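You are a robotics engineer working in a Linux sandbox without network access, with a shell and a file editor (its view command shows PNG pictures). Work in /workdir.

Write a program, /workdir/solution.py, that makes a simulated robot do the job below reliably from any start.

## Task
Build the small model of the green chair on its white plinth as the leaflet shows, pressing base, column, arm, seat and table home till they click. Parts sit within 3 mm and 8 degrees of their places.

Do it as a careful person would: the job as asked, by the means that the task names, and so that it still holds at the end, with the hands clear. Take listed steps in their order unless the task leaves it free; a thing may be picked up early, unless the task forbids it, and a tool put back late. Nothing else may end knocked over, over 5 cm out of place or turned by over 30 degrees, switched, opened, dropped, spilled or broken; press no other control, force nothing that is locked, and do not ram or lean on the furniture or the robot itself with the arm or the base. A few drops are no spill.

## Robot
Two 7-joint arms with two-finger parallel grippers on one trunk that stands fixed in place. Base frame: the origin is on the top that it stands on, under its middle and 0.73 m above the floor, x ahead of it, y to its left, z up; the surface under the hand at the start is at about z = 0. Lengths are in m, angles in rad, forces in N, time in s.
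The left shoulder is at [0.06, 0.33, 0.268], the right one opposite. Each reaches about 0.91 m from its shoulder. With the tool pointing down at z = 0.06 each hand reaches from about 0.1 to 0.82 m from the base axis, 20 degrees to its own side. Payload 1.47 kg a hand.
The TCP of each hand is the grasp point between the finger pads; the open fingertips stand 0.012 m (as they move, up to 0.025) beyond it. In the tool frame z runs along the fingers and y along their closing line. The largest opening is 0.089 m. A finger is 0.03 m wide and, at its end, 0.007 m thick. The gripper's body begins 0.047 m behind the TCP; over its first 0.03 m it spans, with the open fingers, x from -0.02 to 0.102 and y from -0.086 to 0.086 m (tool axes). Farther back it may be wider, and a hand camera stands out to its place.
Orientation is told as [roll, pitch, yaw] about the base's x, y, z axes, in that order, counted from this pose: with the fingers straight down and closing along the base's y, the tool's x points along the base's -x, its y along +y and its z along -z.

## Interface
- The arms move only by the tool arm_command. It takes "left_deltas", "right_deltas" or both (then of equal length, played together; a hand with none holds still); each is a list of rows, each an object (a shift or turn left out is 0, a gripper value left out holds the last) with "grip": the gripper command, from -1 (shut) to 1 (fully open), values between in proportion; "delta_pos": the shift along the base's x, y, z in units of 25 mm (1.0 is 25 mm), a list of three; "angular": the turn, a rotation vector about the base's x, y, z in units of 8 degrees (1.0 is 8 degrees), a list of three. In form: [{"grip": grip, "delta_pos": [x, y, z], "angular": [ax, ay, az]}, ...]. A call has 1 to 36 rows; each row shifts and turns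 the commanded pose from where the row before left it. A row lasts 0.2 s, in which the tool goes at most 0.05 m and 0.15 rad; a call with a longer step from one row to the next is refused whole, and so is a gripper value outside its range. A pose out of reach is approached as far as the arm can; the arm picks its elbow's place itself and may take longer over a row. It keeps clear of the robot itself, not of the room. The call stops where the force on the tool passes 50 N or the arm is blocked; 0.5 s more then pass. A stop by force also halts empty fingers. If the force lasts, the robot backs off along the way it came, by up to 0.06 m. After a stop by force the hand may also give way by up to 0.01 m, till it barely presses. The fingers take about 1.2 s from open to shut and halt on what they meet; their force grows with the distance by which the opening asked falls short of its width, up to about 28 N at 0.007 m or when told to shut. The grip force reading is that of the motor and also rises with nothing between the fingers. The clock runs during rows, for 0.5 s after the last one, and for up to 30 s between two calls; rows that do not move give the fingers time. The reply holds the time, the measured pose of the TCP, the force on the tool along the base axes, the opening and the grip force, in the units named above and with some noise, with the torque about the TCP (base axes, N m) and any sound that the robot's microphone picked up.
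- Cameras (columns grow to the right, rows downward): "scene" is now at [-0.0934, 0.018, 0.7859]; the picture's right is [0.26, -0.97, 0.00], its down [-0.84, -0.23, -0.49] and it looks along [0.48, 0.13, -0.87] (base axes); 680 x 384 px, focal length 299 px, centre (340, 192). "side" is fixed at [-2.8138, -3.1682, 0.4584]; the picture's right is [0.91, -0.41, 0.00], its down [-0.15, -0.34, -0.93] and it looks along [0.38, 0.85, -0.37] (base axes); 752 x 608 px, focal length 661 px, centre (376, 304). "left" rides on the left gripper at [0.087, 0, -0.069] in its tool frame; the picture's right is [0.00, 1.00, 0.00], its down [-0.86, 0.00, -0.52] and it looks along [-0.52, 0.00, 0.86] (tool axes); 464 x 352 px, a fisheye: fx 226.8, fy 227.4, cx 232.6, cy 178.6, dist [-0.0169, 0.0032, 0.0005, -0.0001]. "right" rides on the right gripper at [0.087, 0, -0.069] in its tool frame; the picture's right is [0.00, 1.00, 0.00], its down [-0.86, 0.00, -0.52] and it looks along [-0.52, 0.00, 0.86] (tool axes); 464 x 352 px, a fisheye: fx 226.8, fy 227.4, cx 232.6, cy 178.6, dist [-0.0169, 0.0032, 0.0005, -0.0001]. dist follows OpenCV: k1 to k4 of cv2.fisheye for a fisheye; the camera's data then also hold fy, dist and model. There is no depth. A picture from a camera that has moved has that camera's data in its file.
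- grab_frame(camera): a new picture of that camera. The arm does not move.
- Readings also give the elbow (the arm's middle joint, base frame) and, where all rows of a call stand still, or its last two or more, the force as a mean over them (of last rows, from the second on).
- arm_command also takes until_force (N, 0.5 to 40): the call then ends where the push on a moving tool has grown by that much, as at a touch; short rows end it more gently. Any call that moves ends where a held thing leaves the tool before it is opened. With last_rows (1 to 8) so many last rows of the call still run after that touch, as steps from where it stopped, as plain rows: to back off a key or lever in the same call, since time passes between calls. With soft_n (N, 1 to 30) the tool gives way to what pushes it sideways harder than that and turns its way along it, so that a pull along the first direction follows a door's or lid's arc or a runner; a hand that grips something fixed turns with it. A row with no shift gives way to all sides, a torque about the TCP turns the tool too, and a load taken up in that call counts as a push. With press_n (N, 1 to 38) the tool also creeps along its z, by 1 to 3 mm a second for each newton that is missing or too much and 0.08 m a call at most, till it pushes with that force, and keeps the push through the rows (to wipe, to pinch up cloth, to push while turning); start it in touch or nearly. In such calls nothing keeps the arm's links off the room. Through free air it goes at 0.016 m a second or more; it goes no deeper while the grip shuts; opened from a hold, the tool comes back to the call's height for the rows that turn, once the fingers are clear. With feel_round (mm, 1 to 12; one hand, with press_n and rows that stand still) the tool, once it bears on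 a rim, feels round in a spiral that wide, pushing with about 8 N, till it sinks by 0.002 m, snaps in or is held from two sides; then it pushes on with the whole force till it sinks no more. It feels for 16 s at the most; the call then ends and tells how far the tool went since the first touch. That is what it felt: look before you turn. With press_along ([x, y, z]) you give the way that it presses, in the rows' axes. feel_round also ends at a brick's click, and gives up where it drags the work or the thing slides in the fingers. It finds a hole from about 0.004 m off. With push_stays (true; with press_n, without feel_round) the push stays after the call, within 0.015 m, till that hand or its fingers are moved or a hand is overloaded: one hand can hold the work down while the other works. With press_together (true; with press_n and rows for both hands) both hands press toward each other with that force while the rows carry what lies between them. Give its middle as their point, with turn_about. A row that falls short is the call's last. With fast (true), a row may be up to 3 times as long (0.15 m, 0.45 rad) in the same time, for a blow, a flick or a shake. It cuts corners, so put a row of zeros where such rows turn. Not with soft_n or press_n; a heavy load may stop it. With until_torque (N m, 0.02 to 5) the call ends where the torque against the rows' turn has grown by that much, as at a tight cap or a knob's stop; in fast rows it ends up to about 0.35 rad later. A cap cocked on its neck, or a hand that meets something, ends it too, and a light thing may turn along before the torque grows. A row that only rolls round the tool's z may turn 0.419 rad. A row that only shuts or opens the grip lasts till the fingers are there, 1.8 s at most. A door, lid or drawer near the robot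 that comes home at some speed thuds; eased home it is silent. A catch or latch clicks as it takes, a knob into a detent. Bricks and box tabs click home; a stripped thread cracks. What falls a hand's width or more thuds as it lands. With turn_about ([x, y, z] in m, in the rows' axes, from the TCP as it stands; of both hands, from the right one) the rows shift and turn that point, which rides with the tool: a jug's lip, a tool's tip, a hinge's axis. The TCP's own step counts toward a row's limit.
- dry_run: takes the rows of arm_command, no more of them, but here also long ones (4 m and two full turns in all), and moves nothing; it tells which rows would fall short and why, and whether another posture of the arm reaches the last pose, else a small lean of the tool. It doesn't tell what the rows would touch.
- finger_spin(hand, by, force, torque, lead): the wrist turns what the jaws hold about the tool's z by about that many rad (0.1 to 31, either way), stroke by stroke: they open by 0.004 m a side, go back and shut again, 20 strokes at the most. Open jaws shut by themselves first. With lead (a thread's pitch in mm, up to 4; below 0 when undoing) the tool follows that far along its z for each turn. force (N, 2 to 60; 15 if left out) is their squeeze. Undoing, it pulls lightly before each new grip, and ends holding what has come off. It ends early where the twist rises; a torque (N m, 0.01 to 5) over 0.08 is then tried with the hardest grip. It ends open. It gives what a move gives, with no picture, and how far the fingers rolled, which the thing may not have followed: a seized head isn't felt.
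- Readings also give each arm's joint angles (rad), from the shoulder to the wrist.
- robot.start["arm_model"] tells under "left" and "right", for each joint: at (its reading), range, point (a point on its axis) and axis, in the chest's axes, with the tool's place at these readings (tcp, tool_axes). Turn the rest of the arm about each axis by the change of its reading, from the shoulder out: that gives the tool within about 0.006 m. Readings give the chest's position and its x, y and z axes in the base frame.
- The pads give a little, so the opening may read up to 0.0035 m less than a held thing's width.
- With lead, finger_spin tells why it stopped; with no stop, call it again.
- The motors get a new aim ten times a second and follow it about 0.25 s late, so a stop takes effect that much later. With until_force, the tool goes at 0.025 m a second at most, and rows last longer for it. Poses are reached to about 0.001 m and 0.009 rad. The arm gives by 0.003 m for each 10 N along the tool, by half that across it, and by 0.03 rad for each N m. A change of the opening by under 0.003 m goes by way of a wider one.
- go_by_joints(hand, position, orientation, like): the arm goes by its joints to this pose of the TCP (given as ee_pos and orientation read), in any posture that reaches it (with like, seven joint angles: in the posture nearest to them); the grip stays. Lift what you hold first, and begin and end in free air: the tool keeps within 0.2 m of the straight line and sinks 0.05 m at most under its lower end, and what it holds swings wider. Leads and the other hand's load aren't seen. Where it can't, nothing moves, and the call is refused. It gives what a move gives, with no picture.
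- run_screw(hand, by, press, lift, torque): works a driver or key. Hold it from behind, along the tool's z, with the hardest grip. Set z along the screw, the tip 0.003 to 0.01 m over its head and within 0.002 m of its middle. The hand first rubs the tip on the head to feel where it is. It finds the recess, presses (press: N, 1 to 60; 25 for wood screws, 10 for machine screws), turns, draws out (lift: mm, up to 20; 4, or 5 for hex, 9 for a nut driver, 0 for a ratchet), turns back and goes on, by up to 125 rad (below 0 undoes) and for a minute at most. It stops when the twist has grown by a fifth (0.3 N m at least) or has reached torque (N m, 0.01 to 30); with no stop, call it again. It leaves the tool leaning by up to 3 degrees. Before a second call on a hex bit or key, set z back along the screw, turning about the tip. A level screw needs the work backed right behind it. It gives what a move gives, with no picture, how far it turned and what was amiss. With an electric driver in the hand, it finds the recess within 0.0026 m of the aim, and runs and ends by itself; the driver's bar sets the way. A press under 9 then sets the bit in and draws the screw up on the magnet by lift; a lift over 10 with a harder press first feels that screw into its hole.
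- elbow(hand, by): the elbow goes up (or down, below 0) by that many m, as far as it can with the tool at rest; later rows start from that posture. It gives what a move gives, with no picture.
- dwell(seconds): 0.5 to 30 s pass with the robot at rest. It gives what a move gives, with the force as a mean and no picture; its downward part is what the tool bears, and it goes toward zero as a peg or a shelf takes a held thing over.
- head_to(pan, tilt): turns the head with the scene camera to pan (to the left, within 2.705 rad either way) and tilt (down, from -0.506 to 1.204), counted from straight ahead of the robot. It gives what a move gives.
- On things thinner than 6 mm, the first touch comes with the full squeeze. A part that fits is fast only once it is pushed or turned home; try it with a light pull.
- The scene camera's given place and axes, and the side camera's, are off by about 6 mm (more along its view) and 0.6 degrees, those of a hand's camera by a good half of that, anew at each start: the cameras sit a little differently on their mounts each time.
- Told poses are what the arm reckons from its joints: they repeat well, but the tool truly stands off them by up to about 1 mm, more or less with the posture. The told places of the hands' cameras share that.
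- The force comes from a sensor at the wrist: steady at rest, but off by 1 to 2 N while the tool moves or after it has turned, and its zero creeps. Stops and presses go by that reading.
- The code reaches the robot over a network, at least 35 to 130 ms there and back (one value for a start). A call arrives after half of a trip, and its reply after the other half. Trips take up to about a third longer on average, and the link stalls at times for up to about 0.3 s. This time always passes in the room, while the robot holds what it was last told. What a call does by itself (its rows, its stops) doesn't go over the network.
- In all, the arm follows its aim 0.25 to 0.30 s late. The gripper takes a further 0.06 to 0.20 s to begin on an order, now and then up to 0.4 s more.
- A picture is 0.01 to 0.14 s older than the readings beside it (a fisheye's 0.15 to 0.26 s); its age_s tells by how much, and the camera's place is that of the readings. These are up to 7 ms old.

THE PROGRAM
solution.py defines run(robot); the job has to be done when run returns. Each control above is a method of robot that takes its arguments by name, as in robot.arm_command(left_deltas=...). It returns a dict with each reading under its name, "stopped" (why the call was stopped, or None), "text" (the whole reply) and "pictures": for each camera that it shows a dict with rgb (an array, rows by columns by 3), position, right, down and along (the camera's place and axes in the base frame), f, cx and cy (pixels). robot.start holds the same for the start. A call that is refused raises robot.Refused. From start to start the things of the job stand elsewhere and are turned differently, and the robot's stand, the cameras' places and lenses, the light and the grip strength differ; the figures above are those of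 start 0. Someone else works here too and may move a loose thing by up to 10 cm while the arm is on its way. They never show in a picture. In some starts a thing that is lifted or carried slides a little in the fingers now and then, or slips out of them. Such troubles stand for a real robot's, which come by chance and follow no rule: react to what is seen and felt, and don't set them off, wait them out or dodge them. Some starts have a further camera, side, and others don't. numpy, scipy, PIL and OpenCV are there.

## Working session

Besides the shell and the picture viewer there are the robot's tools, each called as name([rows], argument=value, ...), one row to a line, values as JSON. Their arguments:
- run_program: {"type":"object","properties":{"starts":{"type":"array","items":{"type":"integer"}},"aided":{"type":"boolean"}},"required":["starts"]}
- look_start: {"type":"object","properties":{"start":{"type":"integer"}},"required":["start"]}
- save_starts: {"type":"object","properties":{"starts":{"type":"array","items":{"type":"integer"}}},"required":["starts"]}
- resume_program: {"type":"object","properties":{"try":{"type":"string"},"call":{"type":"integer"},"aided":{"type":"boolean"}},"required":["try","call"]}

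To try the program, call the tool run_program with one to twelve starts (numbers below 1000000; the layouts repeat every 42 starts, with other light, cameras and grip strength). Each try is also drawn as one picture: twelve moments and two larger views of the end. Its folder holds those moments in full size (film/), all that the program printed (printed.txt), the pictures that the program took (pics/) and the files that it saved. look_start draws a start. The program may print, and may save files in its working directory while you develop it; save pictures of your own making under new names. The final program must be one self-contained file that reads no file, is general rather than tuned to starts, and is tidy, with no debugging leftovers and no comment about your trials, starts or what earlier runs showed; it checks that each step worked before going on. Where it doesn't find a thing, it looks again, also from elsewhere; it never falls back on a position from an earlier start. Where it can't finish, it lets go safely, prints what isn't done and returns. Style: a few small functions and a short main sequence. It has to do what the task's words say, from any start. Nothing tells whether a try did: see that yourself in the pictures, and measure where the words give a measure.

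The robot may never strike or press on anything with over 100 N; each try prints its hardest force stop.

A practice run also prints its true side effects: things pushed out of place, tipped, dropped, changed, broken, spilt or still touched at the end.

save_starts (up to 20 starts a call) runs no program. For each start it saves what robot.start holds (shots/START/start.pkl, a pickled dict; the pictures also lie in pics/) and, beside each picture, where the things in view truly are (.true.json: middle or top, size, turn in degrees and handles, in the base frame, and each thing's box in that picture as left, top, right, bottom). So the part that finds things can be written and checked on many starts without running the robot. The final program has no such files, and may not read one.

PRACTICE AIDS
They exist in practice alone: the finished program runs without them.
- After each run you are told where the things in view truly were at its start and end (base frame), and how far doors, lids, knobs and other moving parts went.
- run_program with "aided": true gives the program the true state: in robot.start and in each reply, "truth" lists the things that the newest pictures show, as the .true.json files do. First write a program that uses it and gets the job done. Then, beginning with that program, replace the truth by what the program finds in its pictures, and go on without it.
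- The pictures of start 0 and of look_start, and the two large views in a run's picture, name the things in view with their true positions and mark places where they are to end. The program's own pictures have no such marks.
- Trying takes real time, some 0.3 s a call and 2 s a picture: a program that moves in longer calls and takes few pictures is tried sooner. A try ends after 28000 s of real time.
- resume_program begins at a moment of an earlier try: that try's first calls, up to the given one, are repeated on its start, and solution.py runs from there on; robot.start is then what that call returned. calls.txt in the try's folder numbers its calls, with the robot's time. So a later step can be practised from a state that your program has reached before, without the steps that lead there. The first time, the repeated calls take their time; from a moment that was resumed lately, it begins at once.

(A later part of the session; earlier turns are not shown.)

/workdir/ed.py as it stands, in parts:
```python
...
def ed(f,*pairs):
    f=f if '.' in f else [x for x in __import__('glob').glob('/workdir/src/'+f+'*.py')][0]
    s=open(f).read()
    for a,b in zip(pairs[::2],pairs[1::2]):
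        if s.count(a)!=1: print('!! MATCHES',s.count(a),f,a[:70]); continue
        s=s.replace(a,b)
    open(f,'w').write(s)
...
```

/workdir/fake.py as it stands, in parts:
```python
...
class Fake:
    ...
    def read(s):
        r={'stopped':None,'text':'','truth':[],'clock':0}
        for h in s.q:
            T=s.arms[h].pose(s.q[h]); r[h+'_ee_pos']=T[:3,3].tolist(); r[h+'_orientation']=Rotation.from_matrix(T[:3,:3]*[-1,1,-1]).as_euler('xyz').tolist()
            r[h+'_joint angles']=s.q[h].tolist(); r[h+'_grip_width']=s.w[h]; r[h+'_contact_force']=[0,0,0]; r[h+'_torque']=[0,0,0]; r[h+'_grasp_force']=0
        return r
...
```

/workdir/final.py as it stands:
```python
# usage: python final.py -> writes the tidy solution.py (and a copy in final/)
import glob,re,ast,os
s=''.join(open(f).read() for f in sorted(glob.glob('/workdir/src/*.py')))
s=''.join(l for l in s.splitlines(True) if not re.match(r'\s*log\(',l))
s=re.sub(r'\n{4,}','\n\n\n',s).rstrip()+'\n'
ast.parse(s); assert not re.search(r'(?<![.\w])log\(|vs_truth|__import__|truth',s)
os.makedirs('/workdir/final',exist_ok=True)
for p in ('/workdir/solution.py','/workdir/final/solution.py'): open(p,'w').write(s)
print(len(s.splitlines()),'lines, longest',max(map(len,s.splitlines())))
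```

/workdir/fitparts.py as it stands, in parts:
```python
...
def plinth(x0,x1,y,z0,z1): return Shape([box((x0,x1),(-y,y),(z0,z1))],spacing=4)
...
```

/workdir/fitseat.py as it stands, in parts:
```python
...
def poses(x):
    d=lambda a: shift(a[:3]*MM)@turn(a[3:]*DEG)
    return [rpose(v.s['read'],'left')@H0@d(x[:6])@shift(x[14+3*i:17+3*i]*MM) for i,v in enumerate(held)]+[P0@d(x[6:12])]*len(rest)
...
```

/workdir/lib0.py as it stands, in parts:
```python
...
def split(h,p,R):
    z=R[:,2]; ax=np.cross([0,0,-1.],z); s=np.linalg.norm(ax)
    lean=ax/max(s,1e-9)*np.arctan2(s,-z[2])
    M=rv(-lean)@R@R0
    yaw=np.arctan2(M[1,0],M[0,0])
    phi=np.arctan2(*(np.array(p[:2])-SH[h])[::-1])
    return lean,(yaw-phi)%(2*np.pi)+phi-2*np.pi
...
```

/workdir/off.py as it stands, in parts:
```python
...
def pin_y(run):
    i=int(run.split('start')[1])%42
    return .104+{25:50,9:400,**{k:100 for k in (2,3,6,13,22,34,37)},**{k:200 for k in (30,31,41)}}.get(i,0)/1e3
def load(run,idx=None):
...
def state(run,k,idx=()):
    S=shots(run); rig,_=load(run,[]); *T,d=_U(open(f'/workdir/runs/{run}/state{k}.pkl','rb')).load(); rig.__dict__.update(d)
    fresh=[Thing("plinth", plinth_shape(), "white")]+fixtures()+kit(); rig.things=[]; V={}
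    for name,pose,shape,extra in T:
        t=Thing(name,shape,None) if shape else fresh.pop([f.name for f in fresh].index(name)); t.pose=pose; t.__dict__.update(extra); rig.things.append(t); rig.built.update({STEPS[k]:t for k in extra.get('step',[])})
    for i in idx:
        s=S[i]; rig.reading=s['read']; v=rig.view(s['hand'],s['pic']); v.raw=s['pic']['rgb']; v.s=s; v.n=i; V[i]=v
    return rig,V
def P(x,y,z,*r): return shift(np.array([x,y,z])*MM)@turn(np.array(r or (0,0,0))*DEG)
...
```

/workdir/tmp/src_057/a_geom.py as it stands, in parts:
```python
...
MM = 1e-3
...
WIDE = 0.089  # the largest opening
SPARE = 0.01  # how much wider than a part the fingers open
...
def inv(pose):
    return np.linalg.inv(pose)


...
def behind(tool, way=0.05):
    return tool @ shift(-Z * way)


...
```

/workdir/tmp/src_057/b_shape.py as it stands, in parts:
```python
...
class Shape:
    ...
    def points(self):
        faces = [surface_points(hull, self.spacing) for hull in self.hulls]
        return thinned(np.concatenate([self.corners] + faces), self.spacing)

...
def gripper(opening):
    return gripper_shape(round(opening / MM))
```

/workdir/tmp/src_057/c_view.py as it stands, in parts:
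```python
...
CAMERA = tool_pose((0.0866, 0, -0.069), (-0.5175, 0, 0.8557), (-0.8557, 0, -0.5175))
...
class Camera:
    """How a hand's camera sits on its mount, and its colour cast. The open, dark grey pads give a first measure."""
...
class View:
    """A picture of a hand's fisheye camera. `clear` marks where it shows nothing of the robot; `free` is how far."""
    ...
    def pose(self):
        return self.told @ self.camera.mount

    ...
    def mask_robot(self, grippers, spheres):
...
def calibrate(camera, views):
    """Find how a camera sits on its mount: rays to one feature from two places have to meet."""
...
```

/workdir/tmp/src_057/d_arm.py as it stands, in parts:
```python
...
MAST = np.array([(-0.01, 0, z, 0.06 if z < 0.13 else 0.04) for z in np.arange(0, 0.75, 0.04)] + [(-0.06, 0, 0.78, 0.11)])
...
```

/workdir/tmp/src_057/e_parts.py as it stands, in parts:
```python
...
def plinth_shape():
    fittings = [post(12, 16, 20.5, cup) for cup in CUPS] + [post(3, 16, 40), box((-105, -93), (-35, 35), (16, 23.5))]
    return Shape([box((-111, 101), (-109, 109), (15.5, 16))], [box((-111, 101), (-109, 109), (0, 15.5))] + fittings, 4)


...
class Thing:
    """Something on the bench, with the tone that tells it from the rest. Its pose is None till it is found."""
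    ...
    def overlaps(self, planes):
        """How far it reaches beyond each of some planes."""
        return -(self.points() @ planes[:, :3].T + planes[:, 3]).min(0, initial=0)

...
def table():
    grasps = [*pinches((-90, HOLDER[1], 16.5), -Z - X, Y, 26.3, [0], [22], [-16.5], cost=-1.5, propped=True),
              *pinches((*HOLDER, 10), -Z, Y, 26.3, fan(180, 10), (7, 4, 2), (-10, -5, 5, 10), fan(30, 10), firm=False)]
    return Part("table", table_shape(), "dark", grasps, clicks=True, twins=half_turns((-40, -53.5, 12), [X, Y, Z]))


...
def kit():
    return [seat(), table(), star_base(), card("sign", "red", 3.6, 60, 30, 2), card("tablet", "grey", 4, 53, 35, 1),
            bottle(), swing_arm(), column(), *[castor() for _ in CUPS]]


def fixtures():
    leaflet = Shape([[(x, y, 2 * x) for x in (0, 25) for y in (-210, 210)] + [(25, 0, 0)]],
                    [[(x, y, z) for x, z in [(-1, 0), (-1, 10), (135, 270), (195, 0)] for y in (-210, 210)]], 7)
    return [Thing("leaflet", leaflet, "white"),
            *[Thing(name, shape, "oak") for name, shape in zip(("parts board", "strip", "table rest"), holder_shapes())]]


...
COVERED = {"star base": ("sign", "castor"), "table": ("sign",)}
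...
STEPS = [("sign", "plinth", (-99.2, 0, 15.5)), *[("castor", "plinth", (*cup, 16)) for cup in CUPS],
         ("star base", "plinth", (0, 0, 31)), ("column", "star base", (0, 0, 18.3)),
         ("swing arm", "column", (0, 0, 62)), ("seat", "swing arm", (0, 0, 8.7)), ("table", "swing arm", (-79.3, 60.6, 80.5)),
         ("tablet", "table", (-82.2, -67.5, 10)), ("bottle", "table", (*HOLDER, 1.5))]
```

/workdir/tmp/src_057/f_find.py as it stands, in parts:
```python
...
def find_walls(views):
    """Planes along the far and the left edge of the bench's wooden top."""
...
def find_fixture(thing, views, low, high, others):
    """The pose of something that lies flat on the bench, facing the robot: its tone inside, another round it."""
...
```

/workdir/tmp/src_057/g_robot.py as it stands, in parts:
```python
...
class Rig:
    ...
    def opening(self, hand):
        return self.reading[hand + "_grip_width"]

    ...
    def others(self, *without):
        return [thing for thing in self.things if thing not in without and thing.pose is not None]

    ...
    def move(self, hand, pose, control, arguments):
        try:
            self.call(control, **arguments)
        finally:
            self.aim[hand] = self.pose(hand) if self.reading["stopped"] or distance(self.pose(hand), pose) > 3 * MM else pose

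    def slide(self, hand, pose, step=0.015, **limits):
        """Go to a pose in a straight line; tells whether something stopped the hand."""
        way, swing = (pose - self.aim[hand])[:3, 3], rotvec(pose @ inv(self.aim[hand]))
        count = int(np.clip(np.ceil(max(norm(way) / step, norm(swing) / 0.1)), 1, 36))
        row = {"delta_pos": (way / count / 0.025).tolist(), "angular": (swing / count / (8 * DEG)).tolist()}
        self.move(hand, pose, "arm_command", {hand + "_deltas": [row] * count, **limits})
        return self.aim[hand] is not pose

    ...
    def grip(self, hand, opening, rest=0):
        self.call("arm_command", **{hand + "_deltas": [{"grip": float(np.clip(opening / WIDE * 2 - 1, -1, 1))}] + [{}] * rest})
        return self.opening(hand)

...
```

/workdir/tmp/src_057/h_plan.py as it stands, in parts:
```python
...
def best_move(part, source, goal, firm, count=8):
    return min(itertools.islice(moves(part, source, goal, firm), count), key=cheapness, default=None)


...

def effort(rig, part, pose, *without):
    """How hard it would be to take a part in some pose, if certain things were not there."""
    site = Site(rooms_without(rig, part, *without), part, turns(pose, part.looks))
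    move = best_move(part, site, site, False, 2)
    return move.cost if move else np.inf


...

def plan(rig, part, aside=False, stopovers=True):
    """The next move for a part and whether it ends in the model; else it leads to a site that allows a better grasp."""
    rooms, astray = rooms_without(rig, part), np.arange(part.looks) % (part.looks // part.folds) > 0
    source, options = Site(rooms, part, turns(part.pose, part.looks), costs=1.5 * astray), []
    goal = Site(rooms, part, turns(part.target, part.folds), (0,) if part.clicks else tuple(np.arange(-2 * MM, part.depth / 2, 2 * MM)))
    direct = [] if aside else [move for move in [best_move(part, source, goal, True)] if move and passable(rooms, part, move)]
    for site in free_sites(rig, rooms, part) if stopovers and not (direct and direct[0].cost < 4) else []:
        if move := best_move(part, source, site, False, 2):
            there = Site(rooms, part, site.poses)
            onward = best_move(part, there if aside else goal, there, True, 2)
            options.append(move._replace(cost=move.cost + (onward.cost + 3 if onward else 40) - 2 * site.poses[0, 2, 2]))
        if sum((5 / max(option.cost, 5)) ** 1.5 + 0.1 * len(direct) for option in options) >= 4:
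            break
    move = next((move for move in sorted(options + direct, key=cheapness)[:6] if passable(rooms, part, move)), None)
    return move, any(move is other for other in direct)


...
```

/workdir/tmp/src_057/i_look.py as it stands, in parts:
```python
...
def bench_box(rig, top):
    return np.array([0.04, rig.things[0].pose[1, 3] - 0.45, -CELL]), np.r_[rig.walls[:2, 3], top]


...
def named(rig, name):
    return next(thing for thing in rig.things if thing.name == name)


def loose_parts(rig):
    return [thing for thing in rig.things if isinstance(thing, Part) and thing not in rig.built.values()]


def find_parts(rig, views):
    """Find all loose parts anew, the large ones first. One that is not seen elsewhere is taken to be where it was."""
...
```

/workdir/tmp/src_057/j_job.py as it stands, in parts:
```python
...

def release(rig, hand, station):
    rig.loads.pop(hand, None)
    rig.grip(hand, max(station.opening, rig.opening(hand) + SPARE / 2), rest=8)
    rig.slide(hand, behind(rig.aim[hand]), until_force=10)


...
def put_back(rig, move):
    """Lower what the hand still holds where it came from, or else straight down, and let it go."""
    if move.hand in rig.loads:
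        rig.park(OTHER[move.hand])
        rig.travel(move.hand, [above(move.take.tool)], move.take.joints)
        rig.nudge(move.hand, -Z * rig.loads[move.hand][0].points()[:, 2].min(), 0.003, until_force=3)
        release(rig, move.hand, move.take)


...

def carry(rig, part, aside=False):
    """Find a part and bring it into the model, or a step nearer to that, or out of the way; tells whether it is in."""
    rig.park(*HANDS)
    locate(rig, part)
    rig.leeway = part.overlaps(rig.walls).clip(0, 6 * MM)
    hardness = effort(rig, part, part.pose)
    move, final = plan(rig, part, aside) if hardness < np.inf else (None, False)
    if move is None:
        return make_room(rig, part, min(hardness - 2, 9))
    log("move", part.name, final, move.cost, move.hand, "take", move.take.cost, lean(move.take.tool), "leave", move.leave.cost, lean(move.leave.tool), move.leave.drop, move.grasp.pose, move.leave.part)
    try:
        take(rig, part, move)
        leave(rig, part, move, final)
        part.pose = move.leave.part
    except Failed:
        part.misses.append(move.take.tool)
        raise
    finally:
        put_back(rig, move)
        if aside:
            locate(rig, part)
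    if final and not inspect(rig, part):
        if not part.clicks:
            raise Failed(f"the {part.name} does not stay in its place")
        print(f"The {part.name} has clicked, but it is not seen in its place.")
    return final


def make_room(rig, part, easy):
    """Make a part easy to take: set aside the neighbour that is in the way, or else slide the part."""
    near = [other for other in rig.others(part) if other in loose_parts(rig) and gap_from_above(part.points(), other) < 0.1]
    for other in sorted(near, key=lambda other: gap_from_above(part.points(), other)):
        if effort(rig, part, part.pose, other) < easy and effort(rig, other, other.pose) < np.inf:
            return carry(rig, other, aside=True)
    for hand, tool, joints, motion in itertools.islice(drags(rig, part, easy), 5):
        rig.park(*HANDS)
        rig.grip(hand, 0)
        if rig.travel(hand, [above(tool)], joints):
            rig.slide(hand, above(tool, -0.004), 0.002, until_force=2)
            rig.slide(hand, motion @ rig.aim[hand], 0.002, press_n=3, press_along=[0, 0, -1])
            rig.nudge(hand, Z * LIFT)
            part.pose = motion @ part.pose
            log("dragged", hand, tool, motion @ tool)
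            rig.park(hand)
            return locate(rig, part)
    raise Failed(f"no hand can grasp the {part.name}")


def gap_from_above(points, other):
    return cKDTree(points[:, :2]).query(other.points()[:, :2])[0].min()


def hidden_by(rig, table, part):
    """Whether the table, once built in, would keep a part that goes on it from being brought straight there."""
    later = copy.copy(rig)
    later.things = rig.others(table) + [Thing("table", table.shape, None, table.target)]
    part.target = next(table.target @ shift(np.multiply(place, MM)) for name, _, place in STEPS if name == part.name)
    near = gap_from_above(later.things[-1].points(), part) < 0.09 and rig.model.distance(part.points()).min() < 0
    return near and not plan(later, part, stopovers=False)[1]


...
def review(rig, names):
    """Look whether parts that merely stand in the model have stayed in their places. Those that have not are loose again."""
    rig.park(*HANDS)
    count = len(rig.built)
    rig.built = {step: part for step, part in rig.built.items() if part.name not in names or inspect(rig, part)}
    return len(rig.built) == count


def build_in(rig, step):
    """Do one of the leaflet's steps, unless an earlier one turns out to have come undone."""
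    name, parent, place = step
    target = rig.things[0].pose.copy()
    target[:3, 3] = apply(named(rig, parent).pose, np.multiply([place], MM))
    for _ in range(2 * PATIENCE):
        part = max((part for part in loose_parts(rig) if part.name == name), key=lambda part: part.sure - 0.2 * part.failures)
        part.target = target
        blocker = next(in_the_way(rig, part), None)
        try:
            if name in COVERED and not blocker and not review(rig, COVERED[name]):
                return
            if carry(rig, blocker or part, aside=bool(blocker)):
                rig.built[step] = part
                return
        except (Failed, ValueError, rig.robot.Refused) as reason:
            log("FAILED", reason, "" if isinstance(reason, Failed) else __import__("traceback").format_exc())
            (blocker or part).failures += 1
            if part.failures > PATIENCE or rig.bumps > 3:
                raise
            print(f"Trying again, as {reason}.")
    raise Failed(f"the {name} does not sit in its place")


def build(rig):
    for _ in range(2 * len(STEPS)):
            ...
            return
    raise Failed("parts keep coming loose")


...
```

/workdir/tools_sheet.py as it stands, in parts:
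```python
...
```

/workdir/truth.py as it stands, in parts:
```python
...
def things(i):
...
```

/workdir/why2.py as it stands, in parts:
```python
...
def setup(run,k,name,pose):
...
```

```bash
cd /workdir && cat lg.sh; ls runs/053_start29; grep -h " plinth" runs/05[03]_start29/log*.txt | cut -c1-200; echo; for f in runs/05[0-4]_*/log*.txt; do grep -m1 " plinth" $f | sed 's/.*<\[\([^]]*\)\].*> /\1 /' | tr -d '[],' | awk '{printf "%.0f/%.0f ", $4*1000-$1, $5*1000-$2}'; done; grep -n "def tones" -A18 src/c_view.py; grep -n "def seen" -A10 src/f_find.py
```

```text
# usage: sh lg.sh RUN FROMSTEP [N]
sed -n "/=== STEP $2 /,\$p" runs/$1/log.txt | grep -vE "  marks|no route|refused${X:+|$X}" | sed -E "s/^\[ *([0-9]+) c([0-9]+) p([0-9]+)\]/c\2 p\3/; s/, / /g; s/stopped in row [0-9]+ \(.*hand\): //; s/\{'feel_round': 4\}/F/; s/( [0-9.]+ [0-9.-]+ <[^>]*>) [0-9.-]+ [0-9.-]+ <.*/\1/; s/([0-9]\.[0-9][0-9])[0-9]+/\1/g; s/it sank and bears.*/sank/" | cut -c1-${W:-150} | head -${3:-50}
calls.txt
film
film.png
log.txt
moves.txt
pics
printed.txt
shots.pkl
solution.py
state10.pkl
state11.pkl
state12.pkl
state4.pkl
state5.pkl
state6.pkl
state7.pkl
state8.pkl
state9.pkl
[ 241 c69 p24] plinth <[410.4, 102.6, -0.0] [-0.0, -0.0, -0.1]> [0.735, 0.485]
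[ 267 c82 p28] plinth <[410.4, 103.2, -0.0] [-0.0, -0.0, -0.2]>

325/382 325/382 326/382 326/381 327/381 326/381 330/382 322/381 327/382 326/385 327/382 326/381 327/381 325/386 16:def tones(rgb):
17-    """How well colours (white balanced, the bench's brightness being 1) match each named tone."""
18-    light = np.log(rgb + 0.06)
19-    red, blue, light = light[..., 0] - light[..., 1], light[..., 2] - light[..., 1], light[..., 1]
20-    warmth = red - blue
21-    match = {"green": ramp(-blue - 1.9 * np.maximum(red, -0.05), 0.15, 0.45),
22-             "red": ramp(red - 0.5 * abs(blue), 0.15, 0.4), "blue": ramp(warmth + np.maximum(red, 0) * 3, -0.08, -0.28)}
23-    rest = 1 - np.maximum.reduce(list(match.values()))
24-    match["dark"] = rest * ramp(light + 3 * np.maximum(warmth, 0.05), 0.75, -0.15)
25-    match["black"] = match["dark"] * ramp(light, -0.15, -0.5)
26-    match["white"] = rest * ramp(warmth, 0.26, 0.12) * ramp(light, -0.3, 0.2)
27-    match["wood"] = (rest - match["dark"]) * ramp(warmth, 0.14, 0.28)
28-    match["grey"] = rest - match["wood"]
29-    match["screen"] = np.maximum(match["blue"], ramp(light, 0.1, -0.4))
30-    match["oak"] = rest * ramp(warmth + 0.1 * light, 0.32, 0.52)
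31-    return match
32-
33-
34-def sample(image, pixels):
31:def seen(views, images, masks, points):
32-    """For each point, the mean of the images over the views that show it, the near ones counting most."""
33-    total = np.zeros(points.shape[:-1] + (3,))
34-    for view, image, mask in zip(views, images, masks):
35-        weight = 1 / dot(points - view.eye, points - view.eye)[..., None]
36-        total[..., :2] += weight * sample(np.dstack([image * mask, mask]).astype(np.float32), view.project(points))
37-        total[..., 2:] += weight
38-    return total[..., 0] / np.maximum(total[..., 1], 0.35 * total[..., 2])
39-
40-
41-def find_walls(views):
```

```bash
cd /workdir && cat > w5.py <<'E'
from why2 import *
rig,p=setup('053_start29',5,'castor',P(277,477,0))
col=named(rig,'column'); c0=col.pose.copy()
for cp in (c0,P(280,360,12),None):
  for w in (.485,.480,.475):
    rig.walls[1,3]=w; col.pose=cp; rig.leeway=p.overlaps(rig.walls).clip(0,6*MM)
    t=time.time(); print('col',None if cp is None else cp[:3,3],'wall',w,'effort',effort(rig,p,p.pose),'%.0fs'%(time.time()-t),flush=True)
E
cat > w6.py <<'E'
# wall estimate from a tidy run's pictures
from off import *
import json
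def tidy(run,n=24):
    F=sorted([f for f in glob.glob(f'runs/{run}/pics/*.png') if f.endswith(('left.png','right.png'))],key=lambda f:(int(f.split('/')[-1].split('_')[0]),f))
    cams={}; V=[]
    for f in (F[:n] if isinstance(n,int) else F[:2]+[F[i] for i in n]):
        h='left' if f.endswith('left.png') else 'right'; pic=json.load(open(f[:-4]+'.json')); pic['rgb']=np.array(Image.open(f).convert('RGB'))
        if h not in cams: cams[h]=Camera(pic)
        v=View(pic,cams[h]); v.raw=pic['rgb']; S=np.array([(.06,s*.33,z,.055) for s in (1,-1) for z in np.arange(0,.35,.04)])
        v.mask_robot([(gripper(WIDE),v.told@inv(CAMERA))],np.r_[MAST,S]); V.append(v)
    return cams,V
if __name__=='__main__':
  for run in sys.argv[1:]:
    run=os.path.basename(run); cams,V=tidy(run)
    for c in cams.values(): calibrate(c,V)
    w=find_walls(V); print(run,w[:,3]*1e3-(0,pin_y(run)*1e3),flush=True)
E
export OMP_NUM_THREADS=1; (timeout 250 python w5.py > tmp/w5.txt 2>&1 &); timeout 200 python w6.py 057_start650063 runs/057_start[2-4]* 2>&1 | tail; cat tmp/w5.txt
```

```text
057_start650063 [735. 381.]
057_start22813 [735. 381.]
057_start394960 [735. 381.]
057_start498254 [735. 381.]
Traceback (most recent call last):
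  File "/workdir/w5.py", line 2, in <module>
    rig,p=setup('053_start29',5,'castor',P(277,477,0))
          ~~~~~^^^^^^^^^^^^^^^^^^^^^^^^^^^^^^^^^^^^^^^
  File "/workdir/why2.py", line 4, in setup
    rig,_=state(run,k); d=dummy(run); d.park(*HANDS); d.things,d.built,d.parked=rig.things,rig.built,d.parked
                          ~~~~~^^^^^
  File "/workdir/tplan.py", line 10, in dummy
    *T,rig.walls=pickle.load(open(f'tmp/{run}.found','rb')); fresh=[Thing("plinth", plinth_shape(), "white")]+fixtures()+kit()
                             ~~~~^^^^^^^^^^^^^^^^^^^^^^^^^
FileNotFoundError: [Errno 2] No such file or directory: 'tmp/053_start29.found'
```

```bash
cd /workdir && cp runs/053_start29/state4.pkl runs/053_start29/state0.pkl; export OMP_NUM_THREADS=1; cat > w7.py <<'E'
from w6 import *
run='057_start650063'
cams,V=tidy(run)
for c in cams.values(): calibrate(c,V)
rig,_=state('053_start29',5); rig.things=[]; rig.built={}
rig.walls=find_walls(V); plinth=Thing("plinth", plinth_shape(), "white"); plinth.pose=find_fixture(plinth,V,(0.1,-0.5),rig.walls[:,3],[]); rig.things.append(plinth)
low,high=bench_box(rig,0)
for t in fixtures():
    t.pose=find_fixture(t,V,low,high-0.03*X,rig.things); rig.things.append(t); say(t.name,t.pose)
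rig.things+=kit(); find_parts(rig,V)
for t in rig.things[5:]: say(t.name,t.pose if t.name!='clutter' else np.r_[t.points().min(0),t.points().max(0)],getattr(t,'sure',0))
E
(timeout 250 python w5.py > tmp/w5.txt 2>&1 &); timeout 200 python w7.py 2>&1 | tail -30; cat tmp/w5.txt
```

```text
leaflet <[538.0, 102.9, 0.0] [0.0, 0.0, -0.0]>
parts board <[359.3, 348.1, -0.0] [-0.0, 0.0, -0.0]>
strip <[235.9, 90.2, -0.0] [-0.0, -0.0, -0.3]>
table rest <[273.1, -167.1, -0.0] [-0.0, -0.0, -0.2]>
seat <[421.9, 338.1, 17.2] [0.0, -0.0, 0.1]> 0.9412
table <[324.4, -161.4, 20.5] [-0.4, -1.2, -0.1]> 0.7512
star base <[429.5, -150.0, -1.3] [0.1, 0.1, -142.4]> 0.8856
sign <[227.7, -86.2, 12.0] [-0.0, -0.0, -0.1]> 0.8611
tablet <[275.0, -86.2, 12.0] [-0.0, -0.0, 0.1]> 0.8876
bottle <[144.3, 6.6, 0.2] [0.8, -0.8, -3.3]> 0.7227
swing arm <[137.4, 257.2, 10.9] [22.2, 104.4, -93.7]> 0.9319
column <[322.2, 417.9, 12.0] [-0.0, 0.0, 0.1]> 0.7272
castor <[275.4, 475.9, -0.0] [0.0, -0.0, 150.4]> 0.8416
castor <[135.5, -93.9, 0.0] [0.0, -0.0, 152.4]> 0.9415
castor <[172.3, -31.9, 0.0] [0.0, 0.0, -150.0]> 0.927
castor <[141.6, 178.7, 0.0] [0.0, 0.0, -159.3]> 0.8795
castor <[203.8, 30.0, 0.0] [0.0, -0.0, 157.1]> 0.7929
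clutter [0.215, -0.419, 0.009, 0.289, -0.337, 0.189] 0
clutter [0.295, -0.475, 0.009, 0.441, -0.433, 0.293] 0
clutter [0.327, -0.411, 0.009, 0.353, -0.385, 0.165] 0
clutter [0.327, -0.355, 0.009, 0.353, -0.329, 0.141] 0
clutter [0.439, -0.475, 0.009, 0.617, -0.433, 0.205] 0
col [0.32 0.42 0.01] wall 0.485 effort inf 0s
col [0.32 0.42 0.01] wall 0.48 effort inf 0s
col [0.32 0.42 0.01] wall 0.475 effort inf 0s
col [0.28 0.36 0.01] wall 0.485 effort inf 0s
col [0.28 0.36 0.01] wall 0.48 effort inf 0s
col [0.28 0.36 0.01] wall 0.475 effort inf 0s
col None wall 0.485 effort 3.929517140985568 0s
col None wall 0.48 effort 3.929517140985568 0s
col None wall 0.475 effort 5.771889056981781 0s
```

```bash
cd /workdir && head -c 700 runs/053_start29/moves.txt; echo; grep -h "'until_force': 10" runs/0[45]*/moves.txt | wc -l; grep -H "'until_force': 10" runs/0[45]*/moves.txt | grep -i stopped | cut -c1-330 | head -20
```

```text
1 go_by_joints right <[511.3, -100.2, 324.2] [-158.4, -66.1, -11.9]> [0.4, -0.4, 0.0] w26.4 {} 
2 go_by_joints right <[419.6, -361.0, 529.5] [177.2, -0.3, 31.7]> [0.1, -0.5, 0.3] w26.4 {} 
3 arm_command right <[420.0, -359.9, 528.4] [177.1, -0.2, 31.2]> [0.5, 0.0, -0.1] w88.8 {} 
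4 go_by_joints left <[306.2, 391.1, 114.8] [-123.3, 88.7, 42.8]> [0.0, -0.1, -0.1] w88.4 {} 
5 dwell right <[419.9, -359.8, 528.5] [177.1, -0.2, 31.2]> [0.4, -0.2, -0.1] w88.8 {} 
7 go_by_joints left <[279.1, 362.6, 112.8] [-64.5, 140.5, 59.8]> [0.2, -0.5, -0.2] w88.4 {} 
8 dwell right <[419.9, -359.9, 528.5] [177.1, -0.2, 31.2]> [0.3, -0.5, 0.0] w88.8 {} 
10 go_by_joints left <[315.6, 408.8, 139.8] [-153.1, 13.9, 1
853
runs/048_start9/moves.txt:718 arm_command left <[248.9, 560.4, 235.1] [2.7, -131.6, 1.4]> [-0.3, 0.4, 0.3] w35.9 {'until_force': 10} stopped in row 3 (left hand): the force on the tool changed by as much as was asked; the commanded pose now lies on the row's line, as far along as the tool got
runs/049_start15/moves.txt:734 arm_command left <[225.6, 162.2, 216.2] [3.5, -134.4, 1.6]> [-0.5, 0.2, 0.4] w35.9 {'until_force': 10} stopped in row 2 (left hand): the force on the tool changed by as much as was asked; the commanded pose now lies on the row's line, as far along as the tool got
```

```bash
cd /workdir && cat > e.py <<'E'
from ed import *
ed('j','''def release(rig, hand, station):
    rig.loads.pop(hand, None)
    rig.grip(hand, max(station.opening, rig.opening(hand) + SPARE / 2), rest=8)
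    rig.slide(hand, behind(rig.aim[hand]), until_force=10)
''','''def release(rig, move, station):
    """Open the fingers and draw them back, or lift them where they rest on the part or catch on it."""
    rig.loads.pop(move.hand, None)
    rig.grip(move.hand, max(station.opening, rig.opening(move.hand) + SPARE / 2), rest=8)
    for away in (above, behind, above) if move.grasp.propped else (behind, above):
        if not rig.slide(move.hand, away(rig.aim[move.hand]), until_force=7):
            break
''')
s=open('src/j_job.py').read()
s=s.replace('release(rig, hand, ','release(rig, move, ').replace('release(rig, move.hand, ','release(rig, move, ')
open('src/j_job.py','w').write(s)
ed('j','''    """Make a part easy to take: set aside the neighbour that is in the way, or else slide the part."""
    near = [other for other in rig.others(part) if other in loose_parts(rig) and gap_from_above(part.points(), other) < 0.1]
    for other in sorted(near, key=lambda other: gap_from_above(part.points(), other)):
        if effort(rig, part, part.pose, other) < easy and effort(rig, other, other.pose) < np.inf:
            return carry(rig, other, aside=True)
''','''    """Make a part easy to take: set aside a neighbour that is in the way, or else slide the part."""
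    gaps = {other: gap_from_above(part.points(), other) for other in rig.others(part) if other in loose_parts(rig)}
    near = [other for other in sorted(gaps, key=gaps.get) if gaps[other] < 0.2]
    for other, *more in [*zip(near), *itertools.combinations(near[:3], 2)]:
        if effort(rig, part, part.pose, other, *more) < easy and effort(rig, other, other.pose) < np.inf:
            return carry(rig, other, aside=lambda pose: effort(supposing(rig, other, pose), part, part.pose, *more) < easy)
''')
ed('j','def carry(rig, part, aside=False):','def carry(rig, part, aside=None):')
ed('j','''    later = copy.copy(rig)
    later.things = rig.others(table) + [Thing("table", table.shape, None, table.target)]
''','''    later = supposing(rig, table, table.target)
''')
ed('j','''            if name in COVERED and not blocker and not review(rig, COVERED[name]):
                return
            if carry(rig, blocker or part, aside=bool(blocker)):
''','''            if blocker:
                carry(rig, blocker, aside=lambda pose: True)
            elif name in COVERED and not review(rig, COVERED[name]):
                return
            elif carry(rig, part):
''')
ed('h','''def effort(rig''','''def supposing(rig, part, pose):
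    """The rig as it would be with a part somewhere else."""
    later = copy.copy(rig)
    later.things = rig.others(part) + [Thing(part.name, part.shape, None, pose)]
    return later


def effort(rig''')
ed('h','''def plan(rig, part, aside=False, stopovers=True):
    """The next move for a part and whether it ends in the model; else it leads to a site that allows a better grasp."""
''','''def plan(rig, part, aside=None, stopovers=True):
    """The next move for a part and whether it ends in the model; else it leads to a site that allows a better grasp.

    For a part that is only to be put out of the way, `aside` tells whether a pose will do.
    """
''')
ed('h','''        if move := best_move(part, source, site, False, 2):''','''        if (not aside or aside(site.poses[0])) and (move := best_move(part, source, site, False, 2)):''')
E
python e.py && grep -n "release(" src/*.py && cat > w5.py <<'E'
from why2 import *
for cp in (None,P(280,360,12)):
    rig,p=setup('053_start29',5,'castor',P(277,477,0)); col=named(rig,'column')
    if cp is not None: col.pose=cp
    rig.walls[1,3]=.485
    G['inspect']=lambda *a:True; G['tap_in']=lambda *a:True
    OUT.clear(); t=time.time()
    try: build_in(rig,STEPS[5]) if cp is None else build(rig)
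    except Failed as e: OUT.append('STOP '+str(e))
    print(' | '.join(OUT),'%ds'%(time.time()-t),len(rig.built)); say(col.pose)
E
OMP_NUM_THREADS=1 timeout 280 python w5.py 2>&1 | tail -20
```

```text
src/j_job.py:11:def release(rig, move, station):
src/j_job.py:43:        release(rig, move, move.take)
src/j_job.py:48:        release(rig, move, move.take)
src/j_job.py:117:            return release(rig, move, station)
src/j_job.py:128:        release(rig, move, move.take)
column* 4.0l 10°/10° t0 40s | castor 3.1r 30°/30° t0 0s 47s 6
<[566.0, 375.2, 0.0] [0.0, 0.0, 7.9]>
column* 3.8l 10°/10° t0 40s | castor 3.1r 30°/30° t0 0s 69s 13
<[410.4, 103.2, 49.3] [-0.0, 0.0, 89.8]>
```

```bash
cd /workdir && python final.py && python -m pyflakes solution.py 2>&1 | head; rm -rf tmp/src_058; cp -r src tmp/src_058
```

```text
1887 lines, longest 136
python3.13: No module named pyflakes
```

run_program(starts=[353340,782806,407007,198312,503485,346344])

```text
start 353340: the program ran to its end; ended at 1740 s after 931 calls; force stops 0; side effects: none; picture: runs/058_start353340/film.png
truly, at the start (base frame, m): model castor middle [0.18, 0.246, 0.011], turned 89.0 degrees; model castor middle [0.224, 0.23, 0.011], turned -165.0 degrees; model castor middle [0.267, 0.182, 0.011], turned -96.0 degrees; model castor middle [0.274, 0.033, 0.008], turned 90.0 degrees; model castor middle [0.158, 0.112, 0.011], turned 86.0 degrees; model tablet middle [0.276, -0.086, 0.03], turned -90.0 degrees; model bottle middle [0.295, -0.02, 0.009], turned 61.0 degrees; model sign middle [0.228, -0.086, 0.027], turned -90.0 degrees; model star base middle [0.578, -0.231, 0.022], turned -167.0 degrees; model column middle [0.332, 0.445, 0.051], turned -92.0 degrees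; model swing arm middle [0.188, 0.427, 0.015], turned -72.0 degrees; model seat middle [0.413, 0.304, 0.071], turned -101.0 degrees; model table middle [0.208, -0.217, 0.019], turned -95.0 degrees; model table rest middle [0.274, -0.168, 0.014], turned -90.0 degrees; leaflet middle [0.635, 0.104, 0.133], turned -90.0 degrees; model parts board middle [0.366, 0.374, 0.014], turned -92.0 degrees
truly, at the end (base frame, m): model tablet middle [0.248, 0.1, 0.219], turned -90.0 degrees; model bottle middle [0.227, 0.161, 0.217], turned -68.0 degrees; model sign middle [0.31, 0.105, 0.031], turned -90.0 degrees; model star base middle [0.403, 0.1, 0.054], turned 126.0 degrees; model swing arm middle [0.37, 0.133, 0.155], turned -90.0 degrees; model seat middle [0.414, 0.104, 0.18], turned -90.0 degrees; model table middle [0.276, 0.112, 0.2], turned -90.0 degrees; lamp post middle [0.434, -0.401, 0.097], turned -90.0 degrees
truly, parts that move: display table bottle holder slides from 0 (shut) to 86 (open) mm: 0 at the start, 0 to 0 on the way, 0 at the end
Trying again, as the swing arm slipped out of the fingers.
The model is built.

start 782806: the program ran to its end; ended at 2928 s after 1704 calls; force stops 0; side effects: none; picture: runs/058_start782806/film.png
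truly, at the start (base frame, m): model castor middle [0.186, 0.087, 0.011], turned -77.0 degrees; model castor middle [0.173, 0.253, 0.011], turned -65.0 degrees; model castor middle [0.151, -0.018, 0.011], turned 165.0 degrees; model castor middle [0.145, 0.095, 0.011], turned -154.0 degrees; model castor middle [0.194, 0.159, 0.008], turned -96.0 degrees; model tablet middle [0.266, -0.084, 0.03], turned -89.0 degrees; model bottle middle [0.161, 0.041, 0.023], turned 117.0 degrees; model sign middle [0.218, -0.085, 0.027], turned -89.0 degrees; model star base middle [0.43, -0.126, 0.022], turned -93.0 degrees; model column middle [0.324, 0.419, 0.051], turned -90.0 degrees; model swing arm middle [0.315, 0.226, 0.026], turned 31.0 degrees; model seat middle [0.429, 0.293, 0.073], turned 21.0 degrees; model table middle [0.263, -0.214, 0.027], turned -89.0 degrees; leaflet middle [0.635, 0.104, 0.133], turned -90.0 degrees; model parts board middle [0.362, 0.349, 0.014], turned -90.0 degrees; model table rest middle [0.265, -0.167, 0.014], turned -89.0 degrees
truly, at the end (base frame, m): model castor middle [0.344, 0.057, 0.027], turned 176.0 degrees; model castor middle [0.345, 0.151, 0.027], turned -16.0 degrees; model tablet middle [0.247, 0.097, 0.219], turned 90.0 degrees; model bottle middle [0.371, -0.08, 0.023], turned 38.0 degrees; model sign middle [0.31, 0.105, 0.031], turned -90.0 degrees; model star base middle [0.411, 0.111, 0.054], turned -18.0 degrees; model swing arm middle [0.37, 0.133, 0.155], turned -90.0 degrees; model seat middle [0.414, 0.104, 0.18], turned -90.0 degrees; model table middle [0.276, 0.111, 0.2], turned -90.0 degrees; lamp post middle [0.434, -0.401, 0.097], turned -90.0 degrees
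truly, parts that move: display table bottle holder slides from 0 (shut) to 86 (open) mm: 0 at the start, 0 to 0 on the way, 0 at the end
Trying again, as the tablet does not stay in its place.
Trying again, as the tablet had to be searched for.
Trying again, as no hand can grasp the tablet.
Trying again, as the tablet had to be searched for.
Trying again, as the tablet had to be searched for.
Trying again, as the tablet had to be searched for.
Trying again, as no hand can grasp the tablet.
Trying again, as the tablet had to be searched for.
Trying again, as no hand can grasp the tablet.
Trying again, as the tablet had to be searched for.
Trying again, as the tablet had to be searched for.
Trying again, as the tablet had to be searched for.
Trying again, as the tablet had to be searched for.
Trying again, as no hand can grasp the tablet.
Trying again, as no hand can grasp the tablet.
Stopped, as the tablet had to be searched for. Not built in: tablet, bottle

start 407007: the program ran to its end; ended at 2388 s after 1421 calls; force stops 0; side effects: none; picture: runs/058_start407007/film.png
truly, at the start (base frame, m): model castor middle [0.132, -0.043, 0.011], turned 83.0 degrees; model castor middle [0.288, 0.188, 0.011], turned 85.0 degrees; model castor middle [0.413, 0.228, 0.011], turned 3.0 degrees; model castor middle [0.171, 0.346, 0.011], turned -9.0 degrees; model castor middle [0.151, 0.174, 0.011], turned -86.0 degrees; model tablet middle [0.236, -0.12, 0.03], turned -89.0 degrees; model bottle middle [0.253, 0.143, 0.023], turned -57.0 degrees; model sign middle [0.188, -0.121, 0.027], turned -89.0 degrees; model star base middle [0.396, -0.114, 0.022], turned -92.0 degrees; model column middle [0.34, 0.439, 0.051], turned -90.0 degrees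; model swing arm middle [0.247, 0.076, 0.016], turned -40.0 degrees; model seat middle [0.445, 0.359, 0.077], turned -90.0 degrees; model table middle [0.233, -0.25, 0.027], turned -89.0 degrees; leaflet middle [0.635, 0.104, 0.133], turned -90.0 degrees; model parts board middle [0.377, 0.369, 0.014], turned -90.0 degrees; castor strip middle [0.219, 0.114, 0.007], turned -93.0 degrees
truly, at the end (base frame, m): model castor middle [0.488, 0.104, 0.027], turned 173.0 degrees; model castor middle [0.344, 0.057, 0.027], turned -36.0 degrees; model castor middle [0.344, 0.151, 0.027], turned 30.0 degrees; model castor middle [0.434, 0.18, 0.027], turned 48.0 degrees; model tablet middle [0.247, 0.095, 0.222], turned -90.0 degrees; model bottle middle [0.333, 0.321, 0.035], turned -113.0 degrees; model sign middle [0.31, 0.104, 0.031], turned -90.0 degrees; model star base middle [0.411, 0.097, 0.054], turned -162.0 degrees; model swing arm middle [0.37, 0.133, 0.155], turned -90.0 degrees; model seat middle [0.414, 0.104, 0.18], turned -89.0 degrees; model table middle [0.276, 0.111, 0.2], turned -90.0 degrees; lamp post middle [0.434, -0.401, 0.097], turned -90.0 degrees
truly, parts that move: display table bottle holder slides from 0 (shut) to 86 (open) mm: 0 at the start, 0 to 0 on the way, 0 at the end
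Trying again, as the tablet does not stay in its place.
Trying again, as no hand can grasp the tablet.
Trying again, as the tablet had to be searched for.
Trying again, as the tablet had to be searched for.
Trying again, as no hand can grasp the tablet.
Trying again, as no hand can grasp the tablet.
Trying again, as the tablet had to be searched for.
Trying again, as the tablet had to be searched for.
Trying again, as no hand can grasp the tablet.
Trying again, as no hand can grasp the tablet.
Trying again, as no hand can grasp the tablet.
Trying again, as the tablet had to be searched for.
Trying again, as the tablet had to be searched for.
Trying again, as no hand can grasp the tablet.
Trying again, as no hand can grasp the tablet.
Stopped, as the tablet had to be searched for. Not built in: tablet, bottle

start 198312: the program ran to its end; ended at 2224 s after 1214 calls; force stops 0; side effects: none; picture: runs/058_start198312/film.png
truly, at the start (base frame, m): model castor middle [0.195, 0.212, 0.008], turned 84.0 degrees; model castor middle [0.135, 0.256, 0.011], turned 107.0 degrees; model castor middle [0.137, 0.123, 0.011], turned 92.0 degrees; model castor middle [0.214, 0.319, 0.011], turned 90.0 degrees; model castor middle [0.2, 0.409, 0.011], turned 49.0 degrees; model tablet middle [0.276, 0.114, 0.03], turned -90.0 degrees; model bottle middle [0.358, 0.178, 0.023], turned 168.0 degrees; model sign middle [0.228, 0.114, 0.027], turned -90.0 degrees; model star base middle [0.442, 0.069, 0.022], turned -90.0 degrees; model column middle [0.324, 0.619, 0.051], turned -90.0 degrees; model swing arm middle [0.092, 0.461, 0.043], turned -90.0 degrees; model seat middle [0.447, 0.429, 0.07], turned -158.0 degrees; model table middle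 [0.272, -0.016, 0.027], turned -90.0 degrees; lamp post middle [0.434, -0.201, 0.097], turned -90.0 degrees; board marker middle [0.342, -0.139, 0.071], turned -90.0 degrees; board marker middle [0.342, -0.199, 0.071], turned -90.0 degrees
truly, at the end (base frame, m): model castor middle [0.345, 0.352, 0.027], turned 92.0 degrees; model castor middle [0.434, 0.38, 0.027], turned -22.0 degrees; model tablet middle [0.25, 0.302, 0.219], turned -90.0 degrees; model bottle middle [0.228, 0.363, 0.217], turned 83.0 degrees; model sign middle [0.31, 0.304, 0.031], turned -90.0 degrees; model star base middle [0.417, 0.304, 0.054], turned -91.0 degrees; model column middle [0.409, 0.304, 0.089], turned 0.0 degrees; model swing arm middle [0.371, 0.334, 0.155], turned -92.0 degrees; model seat middle [0.414, 0.304, 0.18], turned -90.0 degrees; model table middle [0.278, 0.314, 0.2], turned -90.0 degrees; leaflet middle [0.59, -0.521, 0.2], turned -90.0 degrees
truly, parts that move: display table bottle holder slides from 0 (shut) to 86 (open) mm: 0 at the start, 0 to 0 on the way, 0 at the end
Trying again, as the sign slipped out of the fingers.
Trying again, as the castor does not go into its place.
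Trying again, as the swing arm slipped out of the fingers.
The model is built.

start 503485: the program ran to its end; ended at 1938 s after 1068 calls; force stops 0; side effects: none; picture: runs/058_start503485/film.png
truly, at the start (base frame, m): model castor middle [0.173, 0.131, 0.011], turned 21.0 degrees; model castor middle [0.158, 0.374, 0.011], turned 128.0 degrees; model castor middle [0.185, 0.189, 0.011], turned -10.0 degrees; model castor middle [0.165, 0.255, 0.011], turned -180.0 degrees; model castor middle [0.223, 0.385, 0.026], turned -78.0 degrees; model tablet middle [0.276, 0.114, 0.03], turned -90.0 degrees; model bottle middle [0.427, 0.175, 0.023], turned -104.0 degrees; model sign middle [0.228, 0.114, 0.027], turned -90.0 degrees; model star base middle [0.442, 0.069, 0.022], turned -90.0 degrees; model column middle [0.329, 0.626, 0.051], turned -86.0 degrees; model swing arm middle [0.093, 0.477, 0.043], turned -178.0 degrees; model seat middle [0.41, 0.484, 0.07], turned 100.0 degrees; model table middle [0.207, 0.0, 0.017], turned 179.0 degrees; model parts board middle [0.371, 0.558, 0.014], turned -86.0 degrees; board marker middle [0.342, -0.139, 0.071], turned -90.0 degrees; lamp post middle [0.434, -0.201, 0.097], turned -90.0 degrees
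truly, at the end (base frame, m): model castor middle [0.489, 0.304, 0.027], turned -102.0 degrees; model castor middle [0.345, 0.351, 0.027], turned 97.0 degrees; model castor middle [0.433, 0.38, 0.027], turned -165.0 degrees; model tablet middle [0.248, 0.297, 0.219], turned -90.0 degrees; model bottle middle [0.226, 0.36, 0.217], turned -21.0 degrees; model sign middle [0.31, 0.304, 0.031], turned -90.0 degrees; model star base middle [0.403, 0.308, 0.054], turned 54.0 degrees; model column middle [0.409, 0.304, 0.089], turned 0.0 degrees; model swing arm middle [0.37, 0.333, 0.155], turned -90.0 degrees; model seat middle [0.414, 0.304, 0.18], turned -90.0 degrees; model table middle [0.277, 0.312, 0.2], turned -90.0 degrees; leaflet middle [0.59, -0.521, 0.2], turned -90.0 degrees
truly, parts that move: display table bottle holder slides from 0 (shut) to 86 (open) mm: 0 at the start, 0 to 0 on the way, 0 at the end
Trying again, as the castor does not go into its place.
Trying again, as the star base slipped out of the fingers.
The model is built.

start 346344: the program ran to its end; ended at 1643 s after 840 calls; force stops 0; side effects: none; picture: runs/058_start346344/film.png
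truly, at the start (base frame, m): model castor middle [0.175, 0.103, 0.011], turned -160.0 degrees; model castor middle [0.181, -0.124, 0.011], turned 44.0 degrees; model castor middle [0.286, 0.106, 0.011], turned 28.0 degrees; model castor middle [0.283, 0.028, 0.011], turned -73.0 degrees; model castor middle [0.186, -0.018, 0.011], turned -88.0 degrees; model tablet middle [0.276, -0.086, 0.03], turned -90.0 degrees; model bottle middle [0.297, -0.017, 0.023], turned 140.0 degrees; model sign middle [0.228, -0.086, 0.027], turned -90.0 degrees; model star base middle [0.442, -0.131, 0.022], turned -90.0 degrees; model column middle [0.284, 0.436, 0.051], turned -94.0 degrees; model swing arm middle [0.211, 0.384, 0.015], turned 4.0 degrees; model seat middle [0.372, 0.241, 0.07], turned -172.0 degrees; model table middle [0.272, -0.215, 0.027], turned -90.0 degrees; model parts board middle [0.316, 0.364, 0.014], turned -94.0 degrees; leaflet middle [0.635, 0.104, 0.133], turned -90.0 degrees; model table rest middle [0.274, -0.168, 0.014], turned -90.0 degrees
truly, at the end (base frame, m): model castor middle [0.344, 0.151, 0.027], turned 50.0 degrees; model castor middle [0.434, 0.18, 0.027], turned -99.0 degrees; model tablet middle [0.247, 0.1, 0.219], turned -90.0 degrees; model bottle middle [0.226, 0.16, 0.217], turned -151.0 degrees; model sign middle [0.31, 0.104, 0.031], turned -90.0 degrees; model star base middle [0.417, 0.104, 0.054], turned -90.0 degrees; model swing arm middle [0.37, 0.133, 0.155], turned -90.0 degrees; model seat middle [0.414, 0.104, 0.18], turned -91.0 degrees; model table middle [0.276, 0.112, 0.2], turned -90.0 degrees; lamp post middle [0.434, -0.401, 0.097], turned -90.0 degrees
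truly, parts that move: display table bottle holder slides from 0 (shut) to 86 (open) mm: 0 at the start, 0 to 0 on the way, 0 at the end
The model is built.
```

```bash
cd /workdir; cat > seq.sh <<'E'
awk '{if($4=="grab_frame"){g++} else if($4!="dwell"){ if($4!=p && $4=="arm_command"){printf " g%d:A",g} else if($4=="arm_command") printf "+"; p=$4}}' runs/$1/calls.txt | tail -c ${2:-330}; echo
E
sh seq.sh 058_start782806; sh seq.sh 058_start407007; sed -n '/^class Search/,$p' src/f_find.py
```

```text
:A g69:A+++ g72:A+++ g73:A g81:A g82:A+++ g83:A+++ g83:A g87:A g88:A+++ g90:A++++ g91:A g101:A g102:A+++ g105:A++++ g107:A g110:A g111:A+++ g113:A+++++ g115:A g118:A g119:A+++ g122:A++++ g124:A g127:A g128:A+++ g131:A+++ g133:A g136:A g137:A+++ g138:A+++ g141:A g146:A g147:A++++ g150:A+++ g152:A g155:A g156:A+++ g159:A+++ g165:A
:A g55:A g56:A+++ g57:A+++ g58:A g62:A g63:A+++ g64:A++++ g65:A g69:A g70:A+++ g72:A+++ g73:A g83:A g84:A+++ g87:A+++++ g89:A g92:A g93:A+++ g96:A+++++ g98:A g101:A g102:A+++ g105:A++++ g107:A g110:A g111:A+++ g114:A++++ g116:A g119:A g120:A+++ g121:A+++ g124:A g129:A g130:A++++ g133:A+++ g135:A g138:A g139:A+++ g142:A+++ g148:A
class Search:
    """Looks for parts within a box, from what a set of views shows there besides the known things."""

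    def __init__(self, views, low, high, known, walls):
        self.views, self.points, self.known = views, lattice(low, high, CELL), list(known)
        hiding = [thing for thing in known if thing.shape.middle[2] > 0.03 or isinstance(thing, Part)]
        self.masks = [(view.clear * (1 - cover(view, hiding)), bench_mask(view, walls)) for view in views]
        self.taken, self.volumes = self.points[..., 2] < -MM, {}
        for thing in known:
            self.exclude(thing, -MM)

    def exclude(self, thing, margin):
        corners = apply(thing.pose, thing.shape.corners)
        near = ((self.points > corners.min(0) - margin) & (self.points < corners.max(0) + margin)).all(-1)
        self.taken[near] |= thing.distance(self.points[near]) < margin

    def volume(self, tone):
        """How well each cell matches a tone; beyond the bench only a mismatch counts. A coarse glance comes first."""
        if tone not in self.volumes:
            images = [tones(view.rgb)[tone].astype(np.float32) for view in self.views]
            masks = [shown * np.maximum(bench, image < 0.3) for image, (shown, bench) in zip(images, self.masks)]
            spread = [cv2.dilate(image, np.ones((9, 9))) for image in images]
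            glance = seen(self.views, spread, masks, self.points[::3, ::3, ::3]) > 0.45
            promising = glance[np.ix_(*[np.minimum(np.arange(1, n + 1), n - 1) // 3 for n in self.taken.shape])]
            self.volumes[tone], promising = np.zeros(self.taken.shape, np.float32), promising & ~self.taken
            self.volumes[tone][promising] = seen(self.views, images, masks, self.points[promising]) ** 3
        return np.where(self.taken, -0.5, self.volumes[tone])

    def guesses(self, part, variety):
        """Rows of (score, pose, doubt): in its holder's socket, where it was before, and where its tone is seen."""
        volume = self.volume(part.tone)
        girth = int(0.9 * sum(hull.area for hull in part.shape.hulls) ** 0.5 / CELL)
        volume -= ndimage.grey_opening(np.where(self.taken, 1, volume), (girth, girth, 1), mode="nearest") * ~self.taken
        found = {variety * rank - score: (score, pose, FREE) for cell in blobs(volume, part.shape.radius)
                 for rank, (score, pose) in enumerate(likely_poses(part, volume, cell, self.points[tuple(cell)]))}
        found = [found[key] for key in sorted(found)]
        best, (holder, socket) = found[0][0] if found else 0, SOCKETS.get(part.name, (None, None))
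        return ([(best + 0.15, thing.pose @ shift(np.multiply(socket, MM)), LEVEL) for thing in self.known if thing.name == holder]
                + [(best, part.pose, FREE)] * (part.pose is not None) + found[:8])

    def fitted(self, part, score, guess, doubt):
        middle = part.middle(guess)
        views = sorted(self.views, key=lambda view: norm(middle - view.eye) / (view.shows(middle) + 0.1))[:6]
        reach = (0.005 + 0.2 * part.shape.radius) / PIXEL / norm(middle - views[0].eye)
        pose = fit(part, guess, views, self.known, np.geomspace(max(reach, 3), 2, 6).round(), doubt)
        return score, credit(part, pose, views, self.known), pose, views

    def find(self, part):
        """The pose in which the views show a part, and how believable it is."""
        found = []
        for enough, variety in ((0.65, 0), (0.65, 0.1), (0.55, 0), (0.5, 0.1)):
            if all(row[1] < enough for row in found):
                found += [self.fitted(part, *guess) for guess in self.guesses(part, variety)]
                for score, _, pose, _ in sorted(found, key=lambda row: row[0] + row[1])[-1:]:
                    found += [self.fitted(part, score, pose @ twin, FREE) for twin in part.twins]
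        log(part.name, *[x for f in sorted(found, key=lambda f: -f[0] - f[1])[:2] for x in f[:3]])
        _, sure, pose, views = max(found, key=lambda row: row[0] + row[1], default=(0, 0, None, None))
        return grounded(part, right_way_round(part, pose, views), views, self.known) if found else None, sure
```

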